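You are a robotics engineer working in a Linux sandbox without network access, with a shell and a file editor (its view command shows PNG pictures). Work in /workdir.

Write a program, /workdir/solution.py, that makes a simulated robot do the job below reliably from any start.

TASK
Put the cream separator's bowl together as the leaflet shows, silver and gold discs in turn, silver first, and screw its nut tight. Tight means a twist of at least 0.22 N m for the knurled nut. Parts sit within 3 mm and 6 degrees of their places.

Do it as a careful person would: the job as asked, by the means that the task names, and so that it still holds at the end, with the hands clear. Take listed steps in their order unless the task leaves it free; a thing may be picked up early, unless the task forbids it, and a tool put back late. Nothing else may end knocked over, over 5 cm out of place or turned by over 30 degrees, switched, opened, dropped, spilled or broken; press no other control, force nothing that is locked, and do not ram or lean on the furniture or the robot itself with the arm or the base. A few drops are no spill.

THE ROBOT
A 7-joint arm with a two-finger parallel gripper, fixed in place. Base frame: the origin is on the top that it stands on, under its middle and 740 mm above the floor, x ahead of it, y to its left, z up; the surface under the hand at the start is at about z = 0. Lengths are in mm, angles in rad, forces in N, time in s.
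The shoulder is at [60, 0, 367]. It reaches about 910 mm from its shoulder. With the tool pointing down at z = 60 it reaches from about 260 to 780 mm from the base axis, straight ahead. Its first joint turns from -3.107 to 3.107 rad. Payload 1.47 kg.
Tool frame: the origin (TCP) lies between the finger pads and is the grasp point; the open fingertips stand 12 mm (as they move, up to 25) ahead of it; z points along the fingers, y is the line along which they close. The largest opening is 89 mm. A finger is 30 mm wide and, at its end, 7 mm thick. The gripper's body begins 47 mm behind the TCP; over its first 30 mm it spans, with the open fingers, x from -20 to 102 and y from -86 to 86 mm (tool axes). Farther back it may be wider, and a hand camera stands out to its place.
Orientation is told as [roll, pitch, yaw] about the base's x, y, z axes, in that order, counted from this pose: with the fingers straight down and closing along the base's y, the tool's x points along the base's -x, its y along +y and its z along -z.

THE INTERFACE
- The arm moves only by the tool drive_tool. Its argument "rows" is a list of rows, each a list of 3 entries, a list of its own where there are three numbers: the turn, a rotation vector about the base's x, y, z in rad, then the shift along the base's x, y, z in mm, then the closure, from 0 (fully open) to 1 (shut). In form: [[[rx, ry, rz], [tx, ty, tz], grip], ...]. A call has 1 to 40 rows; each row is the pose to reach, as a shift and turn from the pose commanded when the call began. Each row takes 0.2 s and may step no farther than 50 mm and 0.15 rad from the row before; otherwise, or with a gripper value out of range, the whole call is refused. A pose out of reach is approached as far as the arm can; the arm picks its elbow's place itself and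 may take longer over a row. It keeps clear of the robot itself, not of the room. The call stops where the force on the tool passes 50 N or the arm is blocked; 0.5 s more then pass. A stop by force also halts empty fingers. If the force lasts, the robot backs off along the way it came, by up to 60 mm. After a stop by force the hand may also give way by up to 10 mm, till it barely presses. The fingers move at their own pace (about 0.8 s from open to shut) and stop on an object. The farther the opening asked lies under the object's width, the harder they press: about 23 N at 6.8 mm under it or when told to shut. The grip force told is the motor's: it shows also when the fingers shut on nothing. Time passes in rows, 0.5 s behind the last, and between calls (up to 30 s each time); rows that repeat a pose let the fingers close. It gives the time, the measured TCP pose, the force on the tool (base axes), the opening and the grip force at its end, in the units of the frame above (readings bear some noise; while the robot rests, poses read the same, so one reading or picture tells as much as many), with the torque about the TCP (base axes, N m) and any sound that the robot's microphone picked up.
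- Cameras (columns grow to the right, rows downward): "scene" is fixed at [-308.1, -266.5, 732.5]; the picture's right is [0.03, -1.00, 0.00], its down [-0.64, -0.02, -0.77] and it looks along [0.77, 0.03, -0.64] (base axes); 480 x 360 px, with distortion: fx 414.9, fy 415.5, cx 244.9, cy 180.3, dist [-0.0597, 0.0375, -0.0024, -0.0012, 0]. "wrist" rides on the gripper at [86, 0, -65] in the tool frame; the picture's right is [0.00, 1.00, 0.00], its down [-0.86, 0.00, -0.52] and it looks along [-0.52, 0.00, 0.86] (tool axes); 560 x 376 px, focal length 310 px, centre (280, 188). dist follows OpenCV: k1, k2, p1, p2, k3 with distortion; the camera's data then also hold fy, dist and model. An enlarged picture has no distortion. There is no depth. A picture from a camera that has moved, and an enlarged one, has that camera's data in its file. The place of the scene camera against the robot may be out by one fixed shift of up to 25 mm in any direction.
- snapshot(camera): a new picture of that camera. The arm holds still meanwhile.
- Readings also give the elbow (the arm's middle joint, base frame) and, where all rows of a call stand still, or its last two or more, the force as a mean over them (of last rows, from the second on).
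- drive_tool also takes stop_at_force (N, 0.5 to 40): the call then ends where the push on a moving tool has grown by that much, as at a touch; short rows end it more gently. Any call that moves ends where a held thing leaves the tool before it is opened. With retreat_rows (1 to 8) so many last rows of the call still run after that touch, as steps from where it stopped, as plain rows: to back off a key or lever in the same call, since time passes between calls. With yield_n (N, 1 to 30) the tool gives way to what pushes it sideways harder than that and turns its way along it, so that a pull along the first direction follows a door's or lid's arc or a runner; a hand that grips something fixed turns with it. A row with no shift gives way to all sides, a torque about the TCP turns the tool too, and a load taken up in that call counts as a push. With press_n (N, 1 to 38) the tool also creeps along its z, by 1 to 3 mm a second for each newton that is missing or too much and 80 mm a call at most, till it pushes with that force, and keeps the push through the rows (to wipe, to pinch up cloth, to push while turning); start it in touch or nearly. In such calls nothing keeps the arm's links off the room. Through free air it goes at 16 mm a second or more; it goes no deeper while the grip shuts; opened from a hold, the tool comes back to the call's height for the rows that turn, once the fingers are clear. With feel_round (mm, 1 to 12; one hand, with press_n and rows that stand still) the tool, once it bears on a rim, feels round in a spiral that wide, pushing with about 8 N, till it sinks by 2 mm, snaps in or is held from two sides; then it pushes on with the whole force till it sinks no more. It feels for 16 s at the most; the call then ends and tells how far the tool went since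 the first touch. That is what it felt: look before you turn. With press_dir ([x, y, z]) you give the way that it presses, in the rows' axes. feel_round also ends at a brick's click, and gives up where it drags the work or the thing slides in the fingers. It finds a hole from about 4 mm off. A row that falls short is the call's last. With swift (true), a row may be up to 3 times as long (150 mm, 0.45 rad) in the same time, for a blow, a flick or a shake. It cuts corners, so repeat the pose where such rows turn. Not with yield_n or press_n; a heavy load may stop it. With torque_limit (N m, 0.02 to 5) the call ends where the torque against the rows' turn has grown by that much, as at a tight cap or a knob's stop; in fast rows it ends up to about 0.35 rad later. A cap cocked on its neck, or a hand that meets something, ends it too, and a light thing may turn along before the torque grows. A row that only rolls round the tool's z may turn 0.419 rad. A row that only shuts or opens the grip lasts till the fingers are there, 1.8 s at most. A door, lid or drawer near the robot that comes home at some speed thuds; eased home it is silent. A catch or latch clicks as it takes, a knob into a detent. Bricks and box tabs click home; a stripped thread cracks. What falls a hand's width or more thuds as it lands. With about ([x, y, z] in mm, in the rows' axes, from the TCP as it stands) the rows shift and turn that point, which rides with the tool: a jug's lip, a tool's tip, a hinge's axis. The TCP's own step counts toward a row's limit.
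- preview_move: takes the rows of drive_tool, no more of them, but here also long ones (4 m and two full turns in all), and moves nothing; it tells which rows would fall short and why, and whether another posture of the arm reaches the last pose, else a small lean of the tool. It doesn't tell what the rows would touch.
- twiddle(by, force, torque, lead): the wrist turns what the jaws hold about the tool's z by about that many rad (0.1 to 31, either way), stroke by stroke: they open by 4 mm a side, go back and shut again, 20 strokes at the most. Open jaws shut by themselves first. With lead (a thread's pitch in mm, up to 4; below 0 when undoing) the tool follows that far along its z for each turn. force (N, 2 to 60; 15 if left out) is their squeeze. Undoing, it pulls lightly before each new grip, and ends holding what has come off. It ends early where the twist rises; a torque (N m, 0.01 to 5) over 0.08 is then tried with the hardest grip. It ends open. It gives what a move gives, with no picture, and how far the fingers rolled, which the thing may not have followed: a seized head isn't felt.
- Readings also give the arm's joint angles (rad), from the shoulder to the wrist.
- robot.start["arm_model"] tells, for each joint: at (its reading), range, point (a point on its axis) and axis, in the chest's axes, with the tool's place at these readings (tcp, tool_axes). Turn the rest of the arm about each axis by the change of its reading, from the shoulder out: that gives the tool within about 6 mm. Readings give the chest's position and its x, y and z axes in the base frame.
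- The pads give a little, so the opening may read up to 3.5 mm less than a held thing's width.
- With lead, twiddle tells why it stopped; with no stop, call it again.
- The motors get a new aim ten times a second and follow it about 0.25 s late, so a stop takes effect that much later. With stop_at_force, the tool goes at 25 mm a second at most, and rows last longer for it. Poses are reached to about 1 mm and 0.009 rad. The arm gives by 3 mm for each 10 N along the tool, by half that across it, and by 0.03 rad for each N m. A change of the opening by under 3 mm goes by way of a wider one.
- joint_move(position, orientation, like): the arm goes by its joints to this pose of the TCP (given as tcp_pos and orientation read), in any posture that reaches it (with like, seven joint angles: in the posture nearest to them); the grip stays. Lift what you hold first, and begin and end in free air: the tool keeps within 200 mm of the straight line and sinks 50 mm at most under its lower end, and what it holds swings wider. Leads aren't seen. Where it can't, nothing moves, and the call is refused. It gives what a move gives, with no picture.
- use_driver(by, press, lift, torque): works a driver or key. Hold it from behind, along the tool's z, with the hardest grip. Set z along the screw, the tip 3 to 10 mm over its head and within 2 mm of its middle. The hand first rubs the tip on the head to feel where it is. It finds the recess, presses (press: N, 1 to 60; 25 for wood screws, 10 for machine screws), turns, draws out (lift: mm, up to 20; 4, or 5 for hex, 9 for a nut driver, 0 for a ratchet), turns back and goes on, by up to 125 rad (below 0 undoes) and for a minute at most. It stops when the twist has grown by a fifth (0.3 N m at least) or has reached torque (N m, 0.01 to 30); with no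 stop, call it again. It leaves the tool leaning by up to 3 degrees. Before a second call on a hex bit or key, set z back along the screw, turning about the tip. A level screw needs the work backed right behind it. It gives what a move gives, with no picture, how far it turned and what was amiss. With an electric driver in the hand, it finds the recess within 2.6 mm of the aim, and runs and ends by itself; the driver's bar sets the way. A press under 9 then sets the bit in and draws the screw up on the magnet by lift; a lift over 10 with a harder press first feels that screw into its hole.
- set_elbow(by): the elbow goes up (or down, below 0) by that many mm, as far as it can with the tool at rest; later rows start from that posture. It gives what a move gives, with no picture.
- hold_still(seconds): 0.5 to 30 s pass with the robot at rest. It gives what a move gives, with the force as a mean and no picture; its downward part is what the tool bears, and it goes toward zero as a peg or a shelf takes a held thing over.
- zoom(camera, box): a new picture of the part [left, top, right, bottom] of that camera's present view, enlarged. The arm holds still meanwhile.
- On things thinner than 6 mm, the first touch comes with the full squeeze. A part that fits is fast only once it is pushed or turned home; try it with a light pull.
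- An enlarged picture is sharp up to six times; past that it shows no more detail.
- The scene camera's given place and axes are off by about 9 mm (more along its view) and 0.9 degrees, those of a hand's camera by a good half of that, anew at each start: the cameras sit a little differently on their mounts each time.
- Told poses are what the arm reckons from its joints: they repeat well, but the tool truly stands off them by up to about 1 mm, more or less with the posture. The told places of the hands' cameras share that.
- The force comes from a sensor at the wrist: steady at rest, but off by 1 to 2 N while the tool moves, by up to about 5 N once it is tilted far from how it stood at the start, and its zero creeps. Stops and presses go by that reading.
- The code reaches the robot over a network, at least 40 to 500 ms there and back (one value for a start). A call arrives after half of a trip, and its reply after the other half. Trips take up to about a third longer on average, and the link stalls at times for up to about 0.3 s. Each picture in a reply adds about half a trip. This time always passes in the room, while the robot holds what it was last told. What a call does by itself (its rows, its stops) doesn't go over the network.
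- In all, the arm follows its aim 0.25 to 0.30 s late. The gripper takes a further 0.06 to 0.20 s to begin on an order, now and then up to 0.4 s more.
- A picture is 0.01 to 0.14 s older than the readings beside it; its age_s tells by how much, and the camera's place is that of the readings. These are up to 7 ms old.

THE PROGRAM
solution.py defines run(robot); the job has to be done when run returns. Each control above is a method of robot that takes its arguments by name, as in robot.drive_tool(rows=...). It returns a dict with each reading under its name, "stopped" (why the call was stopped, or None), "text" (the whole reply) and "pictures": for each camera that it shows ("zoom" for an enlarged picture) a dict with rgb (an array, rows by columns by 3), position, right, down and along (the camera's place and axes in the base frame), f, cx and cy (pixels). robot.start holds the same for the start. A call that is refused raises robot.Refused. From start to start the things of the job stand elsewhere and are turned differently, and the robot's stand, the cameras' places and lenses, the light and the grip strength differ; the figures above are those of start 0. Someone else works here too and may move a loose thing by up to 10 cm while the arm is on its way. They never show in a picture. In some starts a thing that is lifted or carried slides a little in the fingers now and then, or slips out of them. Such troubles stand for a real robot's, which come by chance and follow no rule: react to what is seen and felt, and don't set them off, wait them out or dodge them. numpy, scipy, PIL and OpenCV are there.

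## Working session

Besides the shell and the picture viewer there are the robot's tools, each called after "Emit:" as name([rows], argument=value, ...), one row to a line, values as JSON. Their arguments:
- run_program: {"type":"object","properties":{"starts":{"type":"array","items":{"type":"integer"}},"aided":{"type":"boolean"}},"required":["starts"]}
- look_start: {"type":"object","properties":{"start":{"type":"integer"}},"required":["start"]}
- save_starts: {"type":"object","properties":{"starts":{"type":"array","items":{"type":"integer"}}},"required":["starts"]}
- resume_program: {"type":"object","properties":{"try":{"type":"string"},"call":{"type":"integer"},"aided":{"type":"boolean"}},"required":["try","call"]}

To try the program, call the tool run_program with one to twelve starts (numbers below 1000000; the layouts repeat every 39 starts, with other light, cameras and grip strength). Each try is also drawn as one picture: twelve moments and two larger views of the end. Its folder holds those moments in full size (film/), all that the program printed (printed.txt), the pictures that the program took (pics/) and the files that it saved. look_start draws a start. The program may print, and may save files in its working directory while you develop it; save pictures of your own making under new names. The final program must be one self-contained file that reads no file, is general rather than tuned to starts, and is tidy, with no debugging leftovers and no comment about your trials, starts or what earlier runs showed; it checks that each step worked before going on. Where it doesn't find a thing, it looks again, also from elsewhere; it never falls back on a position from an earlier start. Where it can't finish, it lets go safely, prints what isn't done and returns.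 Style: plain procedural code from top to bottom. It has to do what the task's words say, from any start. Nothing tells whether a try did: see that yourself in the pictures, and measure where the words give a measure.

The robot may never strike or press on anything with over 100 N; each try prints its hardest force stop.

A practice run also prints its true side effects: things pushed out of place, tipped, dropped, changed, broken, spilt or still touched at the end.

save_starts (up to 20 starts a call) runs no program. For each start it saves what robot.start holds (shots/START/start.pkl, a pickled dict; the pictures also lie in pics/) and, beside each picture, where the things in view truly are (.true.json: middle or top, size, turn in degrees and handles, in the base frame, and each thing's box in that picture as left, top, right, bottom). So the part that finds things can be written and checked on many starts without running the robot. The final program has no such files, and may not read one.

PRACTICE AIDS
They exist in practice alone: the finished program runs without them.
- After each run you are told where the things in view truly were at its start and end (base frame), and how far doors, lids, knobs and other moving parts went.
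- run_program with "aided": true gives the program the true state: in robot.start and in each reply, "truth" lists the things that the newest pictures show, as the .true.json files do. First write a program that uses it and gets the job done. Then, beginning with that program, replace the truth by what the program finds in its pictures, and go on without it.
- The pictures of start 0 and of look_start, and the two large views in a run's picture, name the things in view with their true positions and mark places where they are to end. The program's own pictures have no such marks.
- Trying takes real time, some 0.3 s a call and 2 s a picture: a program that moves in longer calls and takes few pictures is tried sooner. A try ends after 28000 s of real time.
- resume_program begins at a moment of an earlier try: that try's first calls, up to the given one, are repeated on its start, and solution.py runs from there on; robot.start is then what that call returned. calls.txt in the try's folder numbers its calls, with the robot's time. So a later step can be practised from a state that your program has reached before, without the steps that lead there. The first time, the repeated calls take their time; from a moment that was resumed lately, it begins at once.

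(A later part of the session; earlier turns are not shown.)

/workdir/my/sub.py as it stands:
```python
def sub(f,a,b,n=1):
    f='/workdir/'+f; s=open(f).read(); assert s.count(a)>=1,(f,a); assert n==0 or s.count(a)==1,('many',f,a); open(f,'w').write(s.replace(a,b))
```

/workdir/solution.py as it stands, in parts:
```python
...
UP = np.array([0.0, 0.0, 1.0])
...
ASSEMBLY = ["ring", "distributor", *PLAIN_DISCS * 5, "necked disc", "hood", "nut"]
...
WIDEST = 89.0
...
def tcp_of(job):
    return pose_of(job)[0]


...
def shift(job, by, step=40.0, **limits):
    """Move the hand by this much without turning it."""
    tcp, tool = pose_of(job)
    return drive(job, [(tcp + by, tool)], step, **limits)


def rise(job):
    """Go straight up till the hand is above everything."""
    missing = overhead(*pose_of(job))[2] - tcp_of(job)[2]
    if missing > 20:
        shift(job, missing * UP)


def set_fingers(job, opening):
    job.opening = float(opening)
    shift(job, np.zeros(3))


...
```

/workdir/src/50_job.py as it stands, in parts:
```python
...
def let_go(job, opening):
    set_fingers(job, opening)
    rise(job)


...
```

```bash
cd /workdir; cat src/40_find.py
```

```text
# ---------------------------------------------------------------- taking stock

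def apart(one, other):
    return np.linalg.norm(one.foot[:2] - other.foot[:2])


def round_about(job, place, skip=None):
    """The known parts near a place."""
    return [part for part in job.parts + job.bowl if part is not skip and np.linalg.norm(part.foot[:2] - place[:2]) < 150]


def forget(job, part):
    job.parts = [other for other in job.parts if other is not part]


def is_missing(job, kind):
    return sum(part.kind == kind for part in job.parts + job.bowl) < ASSEMBLY.count(kind)


def overlaps(part, others):
    return any(apart(part, other) < radius_of(part.kind) + radius_of(other.kind) - 6 for other in others)


def sightings_in(view):
    """Every part that the picture seems to show, each with the pixel of its middle."""
    found = [part for kind in SHAPES for part in detect(view, kind, least=0.5)]
    for part in found:
        part.view, part.level = view, np.mean(SHAPES[part.kind].edges, axis=0)[1]
        part.pixel = project(view, part.foot + part.level * UP)
    return found


def grouped(sightings, within):
    """The sightings that different pictures agree on, the best confirmed group first."""
    groups = []
    for part in sorted(sightings, key=lambda part: -part.score):
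        part.foot = ground_point(part.view, part.pixel, SHAPES[part.kind].rests + part.level) - part.level * UP
        same = [group for group in groups if group[0].kind == part.kind and apart(group[0], part) < within]
        if not same:
            groups.append([part])
        elif all(other.view is not part.view for other in same[0]):
            same[0].append(part)
    groups = [group for group in groups if len(group) > 1]
    return sorted(groups, key=lambda group: -sum(part.score ** 2 for part in group))


def stock_of(groups):
    """The groups that can be real: no more of a kind than there are, and no two in one place."""
    kept = []
    for group in groups:
        part = group[0]
        wanted = sum(other[0].kind == part.kind for other in kept) < (["base"] + ASSEMBLY).count(part.kind)
        if wanted and not overlaps(part, [other[0] for other in kept]):
            kept.append(group)
    return kept


def finger_marks(eye, views):
    """Points on the open fingers' inner edges, the pixels at which these edges show, and their normals.

    The fingers are dark in every picture, while what lies behind them changes.
    """
    brightest, marks = cv2.GaussianBlur(np.max([view.rgb.mean(-1) for view in views], axis=0), (0, 0), 1), []
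    for side, ends in product((1, -1), PAD_EDGES):
        points, inward = np.linspace(*ends, 8) * [1, side, 1], np.array([-side, 0])
        pixels = project(eye, points)
        normal = unit(pixels[-1] - pixels[0])[::-1] * [1, -1]
        lines = pixels[:, None] + np.outer(np.arange(-20, 20.1, 0.25), inward)
        rises = sample(brightest, lines + inward) - sample(brightest, lines - inward)
        marks += [(point, line[rise.argmax()], normal * (rise.max() > 8)) for point, line, rise in zip(points, lines, rises)]
    return [np.array(column) for column in zip(*marks)]


def calibrate(job, views, groups, finger_weight):
    """Find the errors of the camera's mount and of the joints, from parts seen in several pictures and the fingers."""
    def misses(errors):
        job.mount, job.joint_errors = errors[:6], errors[6:]
        remount(job.eye, job.mount)
        for view in views:
            remount(view, job.mount, *arm_error(job, view.reading))
        places = [np.array([ground_point(part.view, part.pixel, SHAPES[part.kind].rests + part.level)
                            for part in group]) for group in groups]
        return np.r_[np.ravel([miss for place in places for miss in place - place.mean(0)]),
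                     finger_weight * ((project(job.eye, points) - pixels) * normals).sum(1), errors / ERROR_SPREAD]

    points, pixels, normals = finger_marks(job.eye, views)
    misses(least_squares(misses, np.r_[job.mount, job.joint_errors], x_scale=ERROR_SPREAD, loss="soft_l1",
                         f_scale=0.6, ftol=1e-4).x)
    for view in views:
        mask_robot(job, view)


def board_in_scene(job):
    """Roughly where the blue drying board lies, from the fixed camera."""
    view = make_view(job.robot.start["pictures"]["scene"])
    tint = chroma(cv2.GaussianBlur(view.rgb, (0, 0), 1)) - bench_tint(view)
    blue = ((tint[..., 1] - tint[..., 0] > 0.5) & (tint[..., 0] < -0.12)).astype(np.uint8)
    count, _, sizes, middles = cv2.connectedComponentsWithStats(blue)
    return ground_point(view, middles[1 + sizes[1:, 4].argmax()], 10)[:2] if count > 1 else tcp_of(job)[:2]


def mark_area(job, places):
    """Note the area that is known to be free of walls: these places and the robot's own."""
    job.places += [place[:2] for place in places]
    job.area = ConvexHull([SHOULDER + [0, 20], SHOULDER - [0, 20]] + job.places).equations


def survey(job):
    """Look over the bench from above till the base and every part have shown in two pictures."""
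    board = board_in_scene(job)
    mark_area(job, [board, tcp_of(job)])
    middle = SHOULDER + 480 * unit(board - SHOULDER)
    stations = [(middle, 520, 1.4), (middle, 520, -1.4), (board, 480, None), (tcp_of(job), 520, None)]
    stations += [(middle + offset[:2], 480, None) for offset in circle(220, 0, 6, heading_of(middle))]
    views, sightings, base, stock = [], [], None, []
    while stations and (len(views) < 4 or len(stock) < 1 + len(ASSEMBLY)):
        views.append(look_down(job, *stations.pop(0)))
        job.tint = views[0].tint
        sightings += sightings_in(views[-1])
        stock = stock_of(grouped(sightings, 28))
        if len(views) > 2 and stock:
            for within, finger_weight in ((28, 0), (10, 1), (10, 1)):
                calibrate(job, views, stock_of(grouped(sightings, within)), finger_weight)
            stock = stock_of(grouped(sightings, 5))
        bases = [group[0] for group in stock if group[0].kind == "base"]
        bases = bases or [part for part in sightings if part.kind == "base" and len(views) > 3]
        if bases and base is None:
            base = max(bases, key=lambda part: part.score).foot[:2]
            board = np.mean([board] + [part.foot[:2] for part in sightings if part.kind == "gold disc"], axis=0)
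            mark_area(job, [base])
            around = [base + 170 * circle(1, 0, 5, heading_of(base))[k, :2] for k in (0, 2, 3, 1, 4)]
            stations = ([(base, 320, 0.0), (base, 520, None), (board, 480, None)]
                        + [(place, 480, None) for place in around] + [(board, 520, 0.0)])
    found = [Record(kind=group[0].kind, foot=np.median([part.foot for part in group], axis=0), axis=UP)
             for group in stock]
    job.bowl = [part for part in found if part.kind == "base"]
    job.parts = [part for part in found if part.kind != "base"]
    mark_area(job, [part.foot for part in found])
    if not job.bowl:
        raise Trouble("the bowl's base was not found")
    job.perches = [part.foot.copy() for part in found if SHAPES[part.kind].rests > 0]
    mark_fixtures(job, views)
    mark_leaflet(job, views)
    views += [look_down(job, part.foot, 520) for part in found if part.kind == "ring"]
    mark_leaflet(job, views)
    mark_bare_bench(job, views)


def wood_yaw(view, middle, points):
    """The yaw at which these points round a middle lie best on wood, and how well they do."""
    yaws = np.radians(np.arange(0, 180, 2))
    redness = np.clip(chroma(cv2.GaussianBlur(view.rgb, (0, 0), 1))[..., 0] - view.tint[0], 0, 0.2) * view.clear
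    placings = middle + points @ turn(np.outer(yaws, UP)).transpose(0, 2, 1)
    scores = sample(redness.astype(np.float32), project(view, placings)).mean(1)
    return yaws[scores.argmax()], scores.max()


def mark_fixtures(job, views):
    """Note the base's block, the drying board and its pegs as obstacles."""
    base = job.bowl[0].foot
    view = min(views, key=lambda view: np.linalg.norm(view.position - base))
    border = circle(1, 0, 90) / np.abs(circle(1, 0, 90)).max(1, keepdims=True)
    yaw, _ = wood_yaw(view, base, np.vstack([border * (BLOCK - inside) + BLOCK * UP for inside in (1, 3)]))
    job.fixtures.append([*base[:2], *BLOCK[:2], yaw, 0, BLOCK[2]])
    job.pegs = [part.foot[:2].copy() for part in job.parts if part.kind in PLAIN_DISCS]
    job.fixtures += [[*peg, 0, 0, 0, 12, 44] for peg in job.pegs]
    if len(job.pegs) > 2:
        middle, axes = np.mean(job.pegs, axis=0), np.linalg.eigh(np.cov(np.transpose(job.pegs)))[1]
        halves = np.abs((job.pegs - middle) @ axes).max(0) + 33
        job.fixtures.append([*middle, *halves, np.arctan2(axes[1, 0], axes[0, 0]), 0, 9])


def mark_rest(job, view, ring):
    """Note the wooden rails that the ring lies on as obstacles."""
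    along = np.arange(-44, 45, 4.0)
    bars = np.array([(x, y, 0) for x in along for y in (-23, 23)] + [(0, 1.1 * y, 0) for y in along])
    yaw, score = wood_yaw(view, ring.foot, bars[np.abs(np.linalg.norm(bars, axis=1) - 36) > 6])
    if score > 0.06:
        across = 23 * np.array([-np.sin(yaw), np.cos(yaw)])
        job.rest = [[*(ring.foot[:2] + side * across), *halves, yaw, 0, 12]
                    for side, halves in ((-1, (45, 4)), (1, (45, 4)), (0, (5, 50)))]


def unexplained(job, view, colour, height):
    """The cells of the bench, taken at this height, where a picture has this colour and no known thing."""
    blocks = [surface_of(part) for part in job.parts + job.bowl if colour == SHAPES[part.kind].colour]
    if colour == "grey":
        blocks += [np.r_[peg, 0] + np.vstack([circle(13, z, 12) for z in (8, 44)]) for peg in job.pegs]
        blocks += [surface_of(job.bowl[0])]
    known = cv2.dilate(covered(view, blocks + view.in_the_way).astype(np.uint8), np.ones((5, 5))) > 0
    lit = view.rgb.max(-1) > (0.2 if colour == "blue" else 0.42) * np.percentile(view.rgb[..., 0], 80)
    new = coloured(view, colour) & lit & ~known
    return sample(new.astype(np.float32), project(view, GROUND + height * UP)) > 0.5


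def mark_leaflet(job, views):
    """Map the distance to the leaflet, a wide pale patch that is rich in contrast, and to all that lies behind it."""
    paper, edges = np.zeros(GROUND.shape[:2], np.uint8), []
    cells = [(part.foot[:2] - WORKSPACE[0]) / CELL for part in job.parts + job.bowl]
    for view in views:
        grey = cv2.morphologyEx(unexplained(job, view, "grey", 0).astype(np.uint8), cv2.MORPH_OPEN, np.ones((2, 2)))
        brightness = sample(view.soft, project(view, GROUND))[..., 2]
        for patch in cv2.findContours(grey, cv2.RETR_EXTERNAL, cv2.CHAIN_APPROX_NONE)[0]:
            if cv2.contourArea(patch) * CELL ** 2 < 5000:
                continue
            contrast = np.ptp(np.percentile(brightness[cv2.fillPoly(np.zeros_like(paper), [patch], 1) > 0], [8, 92]))
            shade = cv2.convexHull(np.vstack([patch, patch + (200 * unit(patch - cells[-1])).astype(patch.dtype)]))
            edge = front_edge(job, WORKSPACE[0] + CELL * patch[:, 0])
            holds_part = any(cv2.pointPolygonTest(shade, cell.tolist(), False) > 0 for cell in cells)
            if contrast > 0.45 and edge.room > 10 and not holds_part:
                cv2.fillConvexPoly(paper, shade, 1)
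                edges.append(edge)
    outside, inside = (cv2.distanceTransform(mask, cv2.DIST_L2, 5) for mask in (1 - paper, paper))
    job.leaflet = CELL * np.minimum(outside - inside, 400)
    job.walls = [max(edges, key=lambda edge: edge.length).wall] if edges else []


def front_edge(job, rim):
    """The straight edge of a patch that faces the parts: its length, the wall behind it, and the room before that."""
    toward = rim.mean(0) - np.mean(job.places, axis=0)
    yaws = np.arctan2(toward[1], toward[0]) + np.radians(np.arange(-70, 70))
    normals = np.c_[np.cos(yaws), np.sin(yaws)]
    fronts = np.percentile(rim @ normals.T, 5, axis=0)
    lengths = (np.abs(rim @ normals.T - fronts) < 4).sum(0)
    best = lengths.argmax()
    wall = [*(fronts[best] + WALL_GAP + 500) * normals[best], 500, 2000, yaws[best], 0, 2000]
    before = np.array([SHOULDER] + [part.foot[:2] for part in job.parts + job.bowl])
    return Record(length=lengths[best], wall=wall, room=beside(before, np.array([wall])).min())


def mark_bare_bench(job, views):
    """Add the widest bare stretches of bench, near the parts and far from the wall, to the known area."""
    seen = bare = 0
    for view in views:
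        pixels = project(view, GROUND)
        shown = sample(view.clear, pixels) > 0.99
        tint = sample(chroma(cv2.GaussianBlur(view.rgb, (0, 0), 2)), pixels) - view.tint
        seen, bare = seen + shown, bare + shown * (np.abs(tint).max(-1) < 0.075)
    bare = cv2.medianBlur(((bare > 0.7 * seen) & (job.leaflet > 0)).astype(np.uint8), 7)
    room = CELL * cv2.distanceTransform(bare, cv2.DIST_L2, 5)
    if job.walls:
        room[beside(GROUND, np.array(job.walls))[..., 0] < 350] = 0
    worth = (np.minimum(room, 140) - np.abs(np.linalg.norm(GROUND[..., :2] - SHOULDER, axis=-1) - 480) / 5
             - np.maximum(beyond_area(job, GROUND), 0) / 5)
    for _ in range(2):
        cell = np.unravel_index(np.argmax(worth * (room > 90)), worth.shape)
        if room[cell] > 90:
            mark_area(job, [GROUND[cell]])
        room[np.linalg.norm(GROUND - GROUND[cell], axis=-1) < 150] = 0


def update_parts(job, view):
    """Bring the list of loose parts up to date with a picture, since someone may have moved one."""
    doubtful = []
    for part in job.parts:
        others = round_about(job, part.foot, part)
        in_plain_view = unit(view.position - part.foot)[2] > 0.65 and outline(view, part, others)[3] > 0.55
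        if in_plain_view and not getattr(part, "tumbled", False):
            again = fit_part([view], part, (20, 20, 0.01, 1e-4), (3, 1.5, 0.8), others)
            sure = again.support > (0.5 if shows_colour([view], again, others) else 0.7)
            there = [again] if sure else detect(view, part.kind, part.foot, 15, least=0.42)
            if there:
                part.foot = np.r_[there[0].foot[:2], part.foot[2]]
            else:
                doubtful.append(part)
                print("   doubtful", part.kind, part.foot.round(), round(again.support, 2))  # DEBUG
    for part in doubtful:
        forget(job, part)
    seen = [part for kind in GRASPS if is_missing(job, kind) for part in detect(view, kind)]
    for part in sorted(seen, key=lambda part: -part.score):
        if (is_missing(job, part.kind) and not overlaps(part, job.parts + job.bowl)
                and before_leaflet(job, part.foot[None])[0] > 0):
            print("   found", part.kind, part.foot.round(), round(part.score, 2))  # DEBUG
            part.foot[2] = SHAPES[part.kind].rests
            job.parts.append(part)
            mark_area(job, [part.foot])


def examine(job, kind, place):
    """Look at a place from three sides. Returns the part of this kind that lies there, in any pose, or None."""
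    for _ in range(2):
        views = [look_aslant(job, place, side, 2 * reach_of(kind) + 95) for side in (2.0, 0.0, -2.0)]
        views = [view for view in views if view is not None]
        part = tumbled_in(job, views, kind, place) if views else None
        print("   examine", kind, place.round(), part and (middle_of(part).round(1), part.axis.round(2), round(part.support, 2)))  # DEBUG
        if part is None or part.support < 0.4:
            return None
        if np.linalg.norm(middle_of(part) - place) < 32:
            break
        place = np.r_[middle_of(part)[:2], max(middle_of(part)[2], 20)]
    level = abs(part.axis[2]) > 0.997  # a chance fit seldom is
    return part if part.support > SURE_FIT[kind] - 0.09 * level else None


def stray_spots(job, view, kind, near):
    """Places where a picture shows something new of this part's colour, the likeliest first."""
    colour, height = SHAPES[kind].colour, max(reach_of(kind) - 8, 20)
    cells = unexplained(job, view, colour, height) & (job.leaflet > height)
    cells = cv2.morphologyEx(cells.astype(np.uint8), cv2.MORPH_OPEN, np.ones((1, 1) if colour == "red" else (3, 3)))
    cells = cv2.morphologyEx(cells, cv2.MORPH_CLOSE, np.ones((5, 5)))
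    _, _, sizes, middles = cv2.connectedComponentsWithStats(cells)
    spots, areas = np.c_[WORKSPACE[0] + CELL * middles, np.full(len(middles), height)], sizes[:, 4] * CELL ** 2
    worth = np.sqrt(np.minimum(areas, 1500)) - np.linalg.norm(spots[:, :2] - near[:2], axis=1) / 15
    likely = (areas > 120) & (areas < 15000) & (beyond_area(job, spots) < 280)
    return [spots[k] for k in np.argsort(-worth) if likely[k]]


def search(job, kind, near):
    """Look for a part that is not where it was: round a place first, then all over the bench. Returns it or None."""
    base, tried = job.bowl[0].foot, []
    for number, station in enumerate([near, near, base, *job.pegs[:1], *(base + circle(280, 0, 5, heading_of(base)))]):
        view = look_down(job, station, 500, 1.4 * (-1) ** number)
        for spot in stray_spots(job, view, kind, near)[:3]:
            if all(np.linalg.norm(spot - other) > 25 for other in tried) and np.linalg.norm(spot[:2] - SHOULDER) < 860:
                tried.append(spot)
                part = examine(job, kind, spot)
                if part is not None:
                    return part
    return None
```

```bash
cd /workdir; head -c 29000 src/50_job.py
```

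```text
# ---------------------------------------------------------------- picking up

def held_point(grasp, y):
    return np.array([grasp.x, y, finger_tip(grasp.width) - grasp.depth])


def rescue_grasps(kind):
    """Every way to pinch a part, with a cost for a shallow bite and for a lean that the hand could not undo."""
    radii, heights = np.array(SHAPES[kind].body).T
    grasps = []
    for (level, width, floor), tilt in product(PINCHES[kind], np.arange(-31, 32) / 10):
        lean = abs(tilt - np.clip(tilt, *HAND_TILTS))
        toward_palm = (radii * abs(np.sin(tilt)) + (heights - level) * np.cos(tilt)).max()
        for x, depth in ((0, 9), (-7, 6), (7, 6), (0, 4), (-10, 3), (10, 3), (0, 1.2)):
            pad = [level + (side - x) * np.sin(tilt) - (depth - back) * np.cos(tilt) for side in (-15, 15) for back in (0, 35)]
            if min(pad) > floor and toward_palm + depth < finger_tip(width) + 43:
                cost = 30 / (1 + min(depth, 15 - abs(x))) + 12 * lean + 30 * (lean > RIGHTS_ITSELF[kind])
                grasps.append(Record(level=level, x=x, ys=GRASPS[kind].ys, depth=depth, width=width,
                                     opening=width + (8 if depth < 2 and kind != "ring" else 16), tilt=tilt, cost=cost))
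    return grasps + [RIM_GRASP] * (kind in PLAIN_DISCS)


def failed_before(job, tools):
    """A cost for each of these tool axes that is like one with which this step has failed."""
    return sum(20 * np.exp(((tools * failed).sum((1, 2)) - 3) / 0.2) for failed in job.failed)


def grasp_options(job, part, grasp, y, boxes):
    """The hand's poses for this grasp round the part's axis, rated by the room that the hand has."""
    spot, point = part.foot + grasp.level * part.axis, held_point(grasp, y)
    tools = frame_of(part.axis) @ hand_axes(heading_of(spot) + AZIMUTHS, grasp.tilt)
    tools = tools[(tools[:, 2, 2] < -0.3) & (np.abs(tools[:, 2, 1]) < 0.55)]
    if not len(tools):
        return []
    tcps = spot - tools @ point
    costs, depths = hand_crowding(job, tcps, tools, grasp.opening, boxes)
    tips = tcps[:, 2] + tools[:, 2, 2] * finger_tip(grasp.width) - np.abs(tools[:, 2, :2]) @ [15, grasp.width / 2 + 5]
    shut_depths = np.maximum(hand_crowding(job, tcps, tools, grasp.width, boxes)[1], -tips)
    costs += 10 * shut_depths + getattr(grasp, "cost", 0) + failed_before(job, tools)
    return [Record(grasp=grasp, point=point, tcp=tcp, tool=tool, cost=cost, depth=depth)
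            for tcp, tool, cost, depth in zip(tcps, tools, costs, np.maximum(depths, shut_depths))]


def best_grasp(job, part, grasps):
    """The best of these grasps: the hand's pose at the part, and its pose and posture high above it."""
    boxes = obstacles(job, [part])
    options = [option for grasp in grasps for y in grasp.ys for option in grasp_options(job, part, grasp, y, boxes)]
    options.sort(key=lambda option: option.cost)
    options = options[:150] + options[150:1500:9]
    if not options:
        return Record(cost=np.inf, depth=np.inf)
    tcps, tools = (np.array([getattr(option, name) for option in options]) for name in ("tcp", "tool"))
    angles, high_cost = rate_poses(job, overhead(tcps, tools), tools, WIDEST)
    costs = [option.cost for option in options] + rate_arm(job, tcps, tools, boxes)[1] + high_cost
    best = np.argmin(costs + effort(job, angles))
    return Record(**{**vars(options[best]), "cost": costs[best], "angles": angles[best]})


def is_sound(plan):
    return plan.depth <= 1 and plan.cost <= UNREACHABLE


def plan_grasp(job, part):
    """The grasp for the way onto the spindle if there is room and reach for it, else one to move the part with."""
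    plan = best_grasp(job, part, [GRASPS[part.kind]])
    if not is_sound(plan):
        plan = min(plan, best_grasp(job, part, rescue_grasps(part.kind)), key=lambda plan: plan.cost)
    return plan


def holding(job, grasp):
    return grasp.width - 4.5 < job.reading["grip_width"] < grasp.width + 4


def take_hold(job, part):
    """One try at gripping a part where it lies. Returns how it lies in the hand, or None."""
    plan, tumbled = plan_grasp(job, part), getattr(part, "tumbled", False)
    if not travel(job, overhead(plan.tcp, plan.tool), plan.tool, plan.angles):
        job.failed.append(plan.tool)
        return None
    set_fingers(job, WIDEST if part.kind == "ring" else plan.grasp.opening)
    view = look(job)
    update_parts(job, view)
    if not any(part is other for other in job.parts):
        return None
    if part.kind == "ring" and not tumbled:
        mark_rest(job, view, part)
    plan = plan_grasp(job, part)
    grasp, tool = plan.grasp, plan.tool
    job.failed.append(tool)
    print(f"pick {part.kind} at {part.foot.round(1)} cost {plan.cost:.1f} depth {plan.depth:.1f} grasp {grasp.level, grasp.x, grasp.depth, float(grasp.tilt)} z {tool[2].round(2)}")  # DEBUG
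    back = unit(UP - tool[2, 1] * tool[:, 1])
    before = plan.tcp + 42 * back
    if (np.linalg.norm(swing_between(pose_of(job)[1], tool)) > 0.3
            and not travel(job, overhead(before, tool), tool, plan.angles)):
        return None
    job.opening = grasp.opening
    if not (drive(job, [(overhead(before, tool), tool), (before + 80 * tumbled * UP, tool)])
            and (not tumbled or drive(job, [(before, tool)], step=5, stop_at_force=6))):
        return None

    freedom = (20, 20, 0.01, 1e-4) if not tumbled else (2.5, 2.5, 0.01, 1e-4) if abs(part.axis[2]) == 1 else (2, 2, 2, 0.03)
    close = fit_part([look(job)], part, freedom, (4, 2, 1, 0.8), round_about(job, part.foot, part))
    tcp = close.foot + grasp.level * close.axis - tool @ plan.point
    print(f"   close {(tcp - plan.tcp).round(1)} {close.support:.2f} shown {close.shown:.2f}")  # DEBUG
    if close.support < (0.3 if tumbled else 0.4):
        return None
    shallow = grasp.depth < 2
    drive(job, [(tcp + 36 * back, tool), (tcp - 4 * shallow * back, tool)], step=5, stop_at_force=4)
    short = (tcp_of(job) - tcp) @ back
    if short < max(grasp.depth, 1) + 3:
        set_fingers(job, grasp.width - GENTLE_SQUEEZE if shallow and part.kind in PLAIN_DISCS else 0)
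    print(f"   short {short:.1f} width {job.reading['grip_width']} F {job.reading['ft_force']}")  # DEBUG
    if not holding(job, grasp):
        return None
    forget(job, part)
    job.failed.pop()
    if not tumbled and part.foot[2] > 0:
        job.perches.append(close.foot)
    tcp, tool = pose_of(job)
    axis = close.axis @ tool
    foot = (close.foot + grasp.level * close.axis - tcp) @ tool * [1, 0, 1] + [0, plan.point[1], 0] - grasp.level * axis
    return Record(kind=part.kind, grasp=grasp, foot=foot, axis=axis)


def in_room(job, held):
    """Where the held part is now."""
    tcp, tool = pose_of(job)
    return Record(kind=held.kind, foot=tcp + tool @ held.foot, axis=tool @ held.axis,
                  tumbled=held.grasp is not GRASPS[held.kind] or held.axis[2] > 0)


def lift(job, held):
    """Lift the held part above everything, clear of the robot's plate. Tells whether it came along."""
    part = in_room(job, held)
    tcp, tool = pose_of(job)
    away = part.foot[:2] - np.clip(part.foot[:2], *PLATE)
    away = np.r_[unit(away) * max(radius_of(held.kind) + 18 - np.linalg.norm(away), 0), 0]
    height = max(CARRY_HEIGHT - surface_of(part)[:, 2].min(), 30)
    free = drive(job, [(tcp + (height if on_spindle(job, part) else 25) * UP, tool)], step=5, stop_at_force=12)
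    if free and not on_spindle(job, part):
        free = drive(job, [(tcp + 28 * UP + away, tool), (tcp + height * UP + away, tool)], step=25)
    return free and holding(job, held.grasp)


def measure_held(job, held):
    """Correct how the part lies in the hand, since it may have slid. Returns it, or None if it isn't made out."""
    view, guess = look(job), in_room(job, held)
    tcp, tool = pose_of(job)
    circles = None if guess.tumbled else SHAPES[held.kind].edges + [(36, 43)] * (held.kind == "hood")
    part = fit_part([view], guess, (5, 5, 2, 0.1), (5, 2.5, 1.2, 0.7), circles=circles)
    if part.support < 0.55:
        pinch = guess.foot + held.grasp.level * guess.axis
        for angle, x, z in product((-0.4, -0.2, 0, 0.2, 0.4), (-6, 0, 6), (-4, 0, 4, 8)):
            axis = turn(angle * tool[:, 1]) @ guess.axis
            slid = Record(**{**vars(guess), "foot": pinch + tool @ [x, 0, z] - held.grasp.level * axis, "axis": axis})
            slid = fit_part([view], slid, (5, 5, 3, 0.15), (5, 2.5, 1.2, 0.7), circles=circles)
            part = slid if slid.support > max(part.support, 0.55) and slid.shown > 0.3 else part
    print(f"   held moved {((part.foot - tcp) @ tool - held.foot).round(1)} tilt {(part.axis @ tool - held.axis).round(3)} {part.support:.2f}")  # DEBUG
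    if part.support < 0.4:
        return None
    held.foot, held.axis = (part.foot - tcp) @ tool, part.axis @ tool
    return part


def let_go(job, opening):
    set_fingers(job, opening)
    rise(job)


# ---------------------------------------------------------------- setting down for a better grip

def free_spots(job):
    """Places on the bench with the most room round them."""
    spots = GROUND[::12, ::12].reshape(-1, 3).astype(float)
    room = np.min([beside(spots, obstacles(job)).min(1), before_leaflet(job, spots), 110 - beyond_area(job, spots)], axis=0)
    worth = (np.minimum(room, 130) - np.abs(np.linalg.norm(spots[:, :2] - SHOULDER, axis=1) - 480) / 6
             - 200 * (beyond_area(job, spots) > 20))
    best = []
    for spot in spots[np.argsort(-worth)[:60]]:
        if all(np.linalg.norm(spot - other) > 50 for other in best):
            best.append(spot)
    return best[:6]


def free_perches(job, kind):
    """The few pegs or rests, last seen first, that are free for a part of this kind and let it be gripped well."""
    free = []
    for foot in job.perches[::-1]:
        part = Record(kind=kind, foot=foot, axis=UP)
        if len(free) < 3 and abs(foot[2] - SHAPES[kind].rests) < 1 and not overlaps(part, job.parts + free):
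            if is_sound(best_grasp(job, part, [GRASPS[kind]])):
                free.append(part)
    return [part.foot for part in free]


def resting_tcp(held, tool, spot):
    """Where the TCP is when the held part, with the hand turned so, rests on this spot."""
    part = Record(kind=held.kind, foot=tool @ held.foot, axis=tool @ held.axis)
    return spot - np.r_[middle_of(part)[:2], surface_of(part)[:, 2].min()]


def plan_setting_down(job, held):
    """Where and how to set the held part down as upright as can be: on its peg or rest, else on the bench."""
    upright, rests = np.arctan2(held.axis[0], -held.axis[2]), SHAPES[held.kind].rests
    perches, spots, options = free_perches(job, held.kind), free_spots(job), []
    for tilt in {float(np.clip(upright, *share * HAND_TILTS)) for share in (1, 0.92, 0.75)}:
        lean = abs(tilt - upright)
        for spot, azimuth in product(spots if lean else perches + spots, AZIMUTHS[::2]):
            tool = upright_tool(held, azimuth, tilt) if lean == 0 else hand_axes(azimuth, tilt)
            cost = 12 * lean + 30 * (lean > RIGHTS_ITSELF[held.kind]) + 30 * (spot[2] < rests)
            options.append(Record(spot=spot, tool=tool, tcp=resting_tcp(held, tool, spot), cost=cost))
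    tcps, tools = (np.array([getattr(option, name) for option in options]) for name in ("tcp", "tool"))
    angles, high_cost = rate_poses(job, overhead(tcps, tools) + 40 * UP, tools, held.grasp.width)
    costs = [option.cost for option in options] + rate_poses(job, tcps, tools, held.grasp.opening)[1] + high_cost
    best = np.argmin(costs + effort(job, angles) + failed_before(job, tools))
    return Record(**{**vars(options[best]), "cost": costs[best], "angles": angles[best]})


def roll_toward_upright(job, held):
    """Roll a held part that leans on the bench over its lowest edge, so that it falls on its foot when let go."""
    part = in_room(job, held)
    if part.axis[2] < 0.9 and holding(job, held.grasp):
        edge = min(surface_of(part), key=lambda point: point[2])
        lever = part.foot + held.grasp.level * part.axis - edge
        shift(job, turn(0.3 * unit(np.cross(part.axis, UP))) @ lever - lever - 1.5 * UP, step=3, stop_at_force=12)
        print(f"   rolled {job.reading['tcp_pos']} w {job.reading['grip_width']} F {job.reading['ft_force']} {job.reading['stopped']}"[:120])  # DEBUG


def set_down(job, held):
    """Set the held part down by feel; where the hand is held up on the way, go at it in another pose."""
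    for _ in range(3):
        plan = plan_setting_down(job, held)
        shift(job, np.maximum(overhead(*pose_of(job)) + 40 * UP - tcp_of(job), 0))
        arrived = travel(job, overhead(plan.tcp, plan.tool) + 40 * UP, plan.tool, plan.angles)
        if not holding(job, held.grasp):
            return
        measure_held(job, held)
        tcp = resting_tcp(held, plan.tool, plan.spot)
        print(f"set down at {plan.spot.round(1)} cost {plan.cost:.1f} z {plan.tool[2].round(2)} axis {(plan.tool @ held.axis).round(2)}")  # DEBUG
        if arrived and drive(job, [(overhead(tcp, plan.tool), plan.tool), (tcp + 45 * UP, plan.tool)], step=30):
            drive(job, [(tcp - 3 * UP, plan.tool)], step=4, stop_at_force=4)
        print(f"   lowest {surface_of(in_room(job, held))[:, 2].min():.1f} w {job.reading['grip_width']} {job.reading['stopped']}"[:70])  # DEBUG
        if tcp_of(job)[2] < tcp[2] + 20 or not holding(job, held.grasp):
            roll_toward_upright(job, held)
            return
        job.failed.append(plan.tool)


# ---------------------------------------------------------------- putting on the spindle

def on_spindle(job, part):
    return apart(part, job.bowl[0]) < (20 if part.kind == "ring" else 12)


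def upright_tool(held, azimuth, tilt):
    """Tool axes, at about this azimuth and tilt, with which the held part stands upright."""
    tool = hand_axes(azimuth, tilt)
    return frame_of(tool @ held.axis).T @ tool


def plan_placing(job, held, level):
    """The hand's pose and posture beside the spindle, from where the camera sees both it and the held part."""
    base = job.bowl[0].foot
    azimuths = heading_of(base) + AZIMUTHS
    tools = np.array([upright_tool(held, azimuth, held.grasp.tilt) for azimuth in azimuths])
    stand_off = (radius_of(held.kind) + 28) * np.c_[np.cos(azimuths), np.sin(azimuths), 0 * azimuths]
    waiting = base + CARRY_HEIGHT * UP - stand_off - tools @ held.foot
    _, low_cost = rate_poses(job, base + level * UP - tools @ held.foot, tools, held.grasp.release, job.bowl)
    angles, high_cost = rate_poses(job, waiting, tools, held.grasp.width, job.bowl)
    best = np.argmin(low_cost + high_cost + 2 * effort(job, angles) + failed_before(job, tools))
    return Record(tcp=waiting[best], tool=tools[best], angles=angles[best])


def find_spindle(job, view, others=()):
    """The spindle's foot as this picture has it."""
    circles = [(18.3, 117.5), (5.6, SPINDLE_TOP)] if job.bowl[-1].kind == "hood" else None
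    hiding = [part for part in job.bowl[1:] if part.kind != "hood"]
    return fit_part([view], job.bowl[0], (10, 10, 0.01, 1e-4), (3, 1.5, 0.8), [*others, *hiding], circles)


def lower(job, held, level):
    """Lower the held part by feel till its foot is at this level or it goes no farther. Tells the level reached."""
    reached = in_room(job, held).foot[2]
    for force in (5, 7, 9, 11, 11):
        give = 0.2 * np.array(job.reading["ft_force"]) * [1, 1, 0] * (force > 5)
        tcp, tool = pose_of(job)
        drive(job, [(tcp + give, tool), (tcp + give + (level - reached) * UP, tool)], step=3.5, stop_at_force=force)
        before, reached = reached, in_room(job, held).foot[2]
        print(f"   reached {reached:.1f} of {level} F {job.reading['ft_force']} w {job.reading['grip_width']} {(job.reading['stopped'] or '')[:30]}")  # DEBUG
        if reached < level + 3.5 or not holding(job, held.grasp) or (force > 7 and before - reached < 1.5):
            break
    return reached


def resists_pull(job, held):
    """Whether the held nut stays on the spindle under a light pull."""
    height = tcp_of(job)[2]
    shift(job, 9 * UP, step=1, stop_at_force=5)
    print("   pull", job.reading["tcp_pos"], job.reading["ft_force"], (job.reading["stopped"] or "")[:60])  # DEBUG
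    return bool(job.reading["stopped"]) and tcp_of(job)[2] < height + 3.5 and holding(job, held.grasp)


def start_nut(job, held):
    """Press the held nut on the thread and turn it a little, feeling round if need be. Tells whether it has caught.

    Its faces look alike, but face down it slides over the thread; it is then noted as being so.
    """
    for feel in (False, True):
        shift(job, -14 * UP, step=1, stop_at_force=5)
        if feel:
            order(job, "drive_tool", rows=[[[0, 0, 0], [0, 0, 0], 1]] * 10, press_n=10, feel_round=5)
        order(job, "drive_tool", rows=[[[0, 0, -0.1 * k], [0, 0, 0], 1] for k in range(1, 9)], press_n=6, torque_limit=0.2)
        print("   nut on", job.reading["tcp_pos"], in_room(job, held).foot.round(1), job.reading["ft_force"], job.reading["grip_width"], (job.reading["stopped"] or "")[:150])  # DEBUG
        if not holding(job, held.grasp):
            return False
        if in_room(job, held).foot[2] < SPINDLE_TOP - 4.5:
            turn_over(held)
            return False
        if resists_pull(job, held):
            return True
    return False


def screw_down(job):
    """Screw the nut on till it is tight. Tells whether it also made all the turns down to its seat."""
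    rolled = 0.0
    for _ in range(5):
        reply = order(job, "twiddle", by=12, lead=1.5, torque=0.35, force=15)
        rolled += reply["fingers rolled"]
        print("   twiddle", round(rolled, 1), reply["tcp_pos"], reply["stopped"])  # DEBUG
        if reply["stopped"]:
            break
    job.tight = "torque" in (reply["stopped"] or "")
    return job.tight and rolled > NUT_TURNS


def unscrew(job):
    """Undo a nut that has bound above its seat."""
    order(job, "twiddle", by=-30, lead=-1.5, force=40)
    print("   undo", job.reading["fingers rolled"], job.reading["tcp_pos"], job.reading["stopped"], job.reading["grip_width"])  # DEBUG
    job.tight = False


def put_on(job, held, seat):
    """Bring the held part over the spindle and down to its seat. Tells whether it was left there."""
    grasp = held.grasp
    level = seat + (grasp.falls or -1.5)
    for slack in (5, 8, 14):
        plan = plan_placing(job, held, level)
        arrived = arc_to(job, plan.tcp, plan.tool) or (holding(job, grasp) and travel(job, plan.tcp, plan.tool, plan.angles))
        part = measure_held(job, held) if arrived and holding(job, grasp) else None
        if part is None or abs(np.arctan2(held.axis[0], -held.axis[2]) - grasp.tilt) > (0.2 if grasp.tilt else 0.08):
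            return False
        spindle = find_spindle(job, look(job, job.bowl[0].foot + 90 * UP, 80), [part])
        print(f"   spindle {(spindle.foot - job.bowl[0].foot).round(1)} {spindle.support:.2f}")  # DEBUG
        tcp, tool = pose_of(job)
        righting = frame_of(part.axis).T if grasp.tilt else np.eye(3)
        over, tool = spindle.foot - righting @ (part.foot - tcp), righting @ tool
        if not (drive(job, [(over + CARRY_HEIGHT * UP, tool), (over + (SPINDLE_TOP + 9) * UP, tool)])
                and drive(job, [(over + (SPINDLE_TOP + 6) * UP, tool)])):
            return False
        home = start_nut(job, held) if held.kind == "nut" else lower(job, held, level) < level + slack
        if home and holding(job, grasp):
            home = held.kind != "nut" or screw_down(job)
            if home:
                set_fingers(job, grasp.release)
                tcp, tool = pose_of(job)
                drive(job, [(np.r_[tcp[:2], plan.tcp[2]], tool), (plan.tcp, plan.tool)])
            return home
        if not (holding(job, grasp) and lift(job, held)) or in_room(job, held).axis[2] < 0:
            return False
    return False


def seated(job, part, seat, above):
    return apart(part, job.bowl[0]) < 4 and -4.5 < part.foot[2] - seat < above and part.axis[2] > 0.997


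def on_seat(base, kind, seat):
    return Record(kind=kind, foot=base.foot + seat * UP, axis=UP)


def ring_lies_flat(view, guess):
    """Whether the ring's outline lies low all round. Only redness counts, since steel edges run close beside it."""
    view.soft = np.clip(chroma(cv2.GaussianBlur(view.rgb, (0, 0), 1.5))[..., :1] - view.tint[0], 0.3, 0.7)
    view.soft = view.soft.repeat(3, -1).astype(np.float32)
    ring = fit_part([view], guess, (4, 4, 4, 0.1), (5, 2.5, 1.5, 0.8), circles=SHAPES["ring"].edges[:1])
    print(f"   ring {(ring.foot - guess.foot).round(1)} tilt {ring.axis[:2].round(3)} {ring.support:.2f}")  # DEBUG
    return ring.support > 0.75 and apart(ring, guess) < 4 and surface_of(ring)[:, 2].max() < guess.foot[2] + 2


def looks_seated(job, kind, seat):
    """Whether a picture from beside the spindle shows the part on its seat."""
    view = look(job, job.bowl[0].foot + 80 * UP, 95)
    guess = on_seat(find_spindle(job, view), kind, seat)
    if kind == "ring":
        return ring_lies_flat(view, guess)
    part = fit_part([view], guess, (1.5, 1.5, 4, 0.1), (3, 1.5, 0.8), job.bowl[:2])
    if kind in PLAIN_DISCS and not seated(job, part, seat, 6.5):  # the fit may have strayed to a wider rim below
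        part = fit_part([view], guess, (1, 1, 1.5, 0.03), (1.5, 0.8), job.bowl[:2])
    print(f"   seat {(part.foot - guess.foot).round(1)} tilt {part.axis[:2].round(3)} {part.support:.2f}")  # DEBUG
    return part.support > 0.45 and seated(job, part, seat, 6.5) and shows_colour([view], part, job.bowl[:2])


def centre_ring(job, seat):
    """Shut the fingers on the flange under a ring that hangs askew. That pushes it to the middle, where it drops.

    Tells whether it then looks seated.
    """
    grasp = FLANGE_GRASP
    flange = Record(kind="ring", grasp=grasp, foot=held_point(grasp, 0), axis=UP @ hand_axes(0.0, grasp.tilt))
    plan = plan_placing(job, flange, seat)
    job.failed += [plan.tool, turn(np.pi * UP) @ plan.tool]
    if not travel(job, plan.tcp, plan.tool, plan.angles):
        return False
    over = find_spindle(job, look(job, job.bowl[0].foot + 90 * UP, 80)).foot - plan.tool @ flange.foot
    high, near, low = ((over + level * UP, plan.tool) for level in (CARRY_HEIGHT, seat + 45, seat))
    if drive(job, [high, near], step=20) and drive(job, [low], step=3.5, stop_at_force=5):
        set_fingers(job, grasp.width - GENTLE_SQUEEZE)
    print("   centre", plan.tool[:, 1].round(2), (tcp_of(job) - low[0]).round(1), job.reading["grip_width"], job.reading["ft_force"], (job.reading["stopped"] or "")[:40])  # DEBUG
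    set_fingers(job, WIDEST)
    return drive(job, [high, (plan.tcp, plan.tool)]) and looks_seated(job, "ring", seat)


# ---------------------------------------------------------------- the job

def find_again(job, last, seat, may_have_fallen=True):
    """Find a part that has left the hand or has been touched, starting where it was last, and list it.

    Tells whether it was made out.
    """
    rise(job)
    set_fingers(job, WIDEST)
    kind, base, place = last.kind, job.bowl[0].foot, middle_of(last)
    if np.linalg.norm(place[:2] - base[:2]) < 30:
        place = base + (seat + height_of(kind) / 2 + 15) * UP
    else:
        place = np.r_[place[:2], max(reach_of(kind) - 8, 24)]
    part = examine(job, kind, place) or (search(job, kind, place) if may_have_fallen else None)
    if part is not None:
        part.stray = True
        job.parts.append(settled(part, last.axis if kind == "nut" else UP))
        mark_area(job, [part.foot])
    return part is not None


def next_part(job, kind):
    """The part of this kind to take next: a stray one, else the nearest to the bowl."""
    return min([part for part in job.parts if part.kind == kind], default=None,
               key=lambda part: apart(part, job.bowl[0]) - 1000 * getattr(part, "stray", False))


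def fit_on(job, kind, seat):
    """Put a part of this kind on the bowl, and go on till it is seen to sit there."""
    job.failed = []
    for _ in range(16):
        if next_part(job, kind) is None:
            find_again(job, Record(kind=kind, foot=tcp_of(job), axis=UP), seat)
        part = next_part(job, kind)
        if part is None:
            raise Trouble(f"the {kind} was not found")
        if kind == "ring" and apart(part, job.bowl[0]) < 6:
            if not any(centre_ring(job, seat) for _ in range(4)):
                print("The ring still looks askew; the hood has to press it home.")
            forget(job, part)
            return
        if (job.tight and seated(job, part, seat, 2.5)) if kind == "nut" else seated(job, part, seat, 5):
            forget(job, part)
            return
        held = take_hold(job, part)
        if held is None:
            let_go(job, max(job.opening, GRASPS[kind].opening))
            if any(part is other for other in job.parts):
                forget(job, part)
                find_again(job, part, seat)
            continue
        left_on_seat = False
        if kind == "nut" and on_spindle(job, part) and resists_pull(job, held):
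            (unscrew if job.tight else screw_down)(job)
        elif lift(job, held):
            left_on_seat = held.grasp is GRASPS[kind] and put_on(job, held, seat)
            if left_on_seat and looks_seated(job, kind, seat):
                return
            if not left_on_seat and holding(job, held.grasp):
                if in_room(job, held).foot[2] > SPINDLE_TOP + 12 or lift(job, held):
                    set_down(job, held)
        last = on_seat(job.bowl[0], kind, seat) if left_on_seat else in_room(job, held)
        print("LEFT", kind, last.foot.round(), job.reading["grip_width"], job.reading["stopped"])  # DEBUG
        set_fingers(job, held.grasp.opening)
        if not find_again(job, last, seat, may_have_fallen=not left_on_seat) and left_on_seat:
            return  # it was felt to go home, and nothing shows it to lie otherwise
    raise Trouble(f"the {kind} could not be put on")


def new_job(robot):
    """All that the program knows of the robot and the bench."""
    return Record(robot=robot, reading=robot.start, opening=WIDEST, arm=arm_model(robot.start), eye=eye_of(robot.start),
                  mount=np.zeros(6), joint_errors=np.zeros(7), tint=None, parts=[], bowl=[], perches=[], failed=[],
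                  places=[], pegs=[], fixtures=list(ROBOT_BOXES), walls=[], rest=[],
                  leaflet=np.full(GROUND.shape[:2], 400, np.float32), tight=False)


def run(robot):
    job = new_job(robot)
    try:
        survey(job)
        print("mount", (job.mount * [1, 1, 1, 1e3, 1e3, 1e3]).round(1), "base", job.bowl[0].foot.round(1), len(job.parts), (job.joint_errors * 1e3).round(1))  # DEBUG
        for kind, seat in zip(ASSEMBLY, SEATS):
            fit_on(job, kind, seat)
            job.bowl.append(on_seat(job.bowl[0], kind, seat))
        print("The bowl is together and its nut is tight.")
    except (Trouble, robot.Refused) as trouble:
        print(f"Stopped: {trouble}. Not put on: {', '.join(ASSEMBLY[len(job.bowl[1:]):])}.")
    let_go(job, WIDEST)
```

```bash
cd /workdir; tail -c +29001 src/50_job.py
```

```text
(no output)
```

```bash
cd /workdir/my; python - <<'E'
from sub import sub
sub('src/50_job.py', '''def let_go(job, opening):
    set_fingers(job, opening)
    rise(job)
''', '''def let_go(job, opening):
    set_fingers(job, opening)
    rise(job)


def clear_hand(job):
    """Lower whatever is still in the fingers till it rests, then let go and go up."""
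    if job.reading["grip_width"] > job.opening + 3:
        shift(job, -tcp_of(job)[2] * UP, step=4, stop_at_force=5)
    let_go(job, WIDEST)
''')
sub('src/50_job.py', '''Not put on: {', '.join(ASSEMBLY[len(job.bowl[1:]):])}.")
    let_go(job, WIDEST)''', '''Not put on: {', '.join(ASSEMBLY[len(job.bowl[1:]):])}.")
    clear_hand(job)''')
E
cd /workdir; tail -14 src/50_job.py; sh mk.sh; python -c "import ast;ast.parse(open('solution.py').read())"; cat mk.sh; cat my/sumr.py | head -60
```

```text
def run(robot):
    job = new_job(robot)
    try:
        survey(job)
        print("mount", (job.mount * [1, 1, 1, 1e3, 1e3, 1e3]).round(1), "base", job.bowl[0].foot.round(1), len(job.parts), (job.joint_errors * 1e3).round(1))  # DEBUG
        for kind, seat in zip(ASSEMBLY, SEATS):
            fit_on(job, kind, seat)
            job.bowl.append(on_seat(job.bowl[0], kind, seat))
        print("The bowl is together and its nut is tight.")
    except (Trouble, robot.Refused) as trouble:
        print(f"Stopped: {trouble}. Not put on: {', '.join(ASSEMBLY[len(job.bowl[1:]):])}.")
    clear_hand(job)
cd /workdir; cat src/[0-9]*.py my/dev.py > solution.py; python3 -m py_compile solution.py
"""Compact summary of tries: only the unusual lines."""
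import sys,glob,re
import numpy as np
def nums(s): return [float(x) for x in re.findall(r'-?\d+\.?\d*(?:e-?\d+)?',s)]
for d in sorted(glob.glob(f'/workdir/runs/{sys.argv[1]}*')):
    try: L=open(d+'/out.txt').read().splitlines()
    except Exception as e: print(d,e); continue
    print('==',d.split('/')[-1],L[0][:100]); last=''; lp=None; seats=[]
    for i,l in enumerate(L[1:],1):
        b=l.split('] ',1)[-1].strip(); n=nums(b); odd=True
        if b.startswith('pick'): last=l; odd=nums(b.split('cost')[1])[0]>14
        elif b.startswith('close'): odd=max(map(abs,n[:3]))>2.5 or n[3]<.5
        elif b.startswith('short'): odd=abs(n[0])>2.5
        elif b.startswith('held'): odd=max(map(abs,n[:3]))>3.5 or max(map(abs,n[3:6]))>.09 or n[6]<.58
        elif b.startswith('spindle'): odd=max(map(abs,n[:2]))>2.2 or n[3]<.25
        elif b.startswith('reached'): odd=(n[0]>n[1]+4) and not L[i+1].split('] ',1)[-1].strip().startswith('reached')
        elif b.startswith('ring'): odd=n[2]>0 or n[5]<.8
        elif b.startswith('seat'): odd=abs(n[2]-1)>4 or max(map(abs,n[3:5]))>.07 or n[5]<.55
        elif b.startswith('nut on'): odd=n[2]>155.5
        elif b.startswith('pull'): odd='stopped' not in b
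        elif b.startswith('way'): odd=min(n[:2])>12
        elif b.startswith('twiddle'): odd='None' not in b and n[0]<29
        elif b.startswith('The bowl'): odd=False; print('   OK')
        if odd:
            if last and last is not lp and not b.startswith(('pick','twiddle')): print('  ',last[:62]); 
            lp=last; print('  ',l[:170])
```

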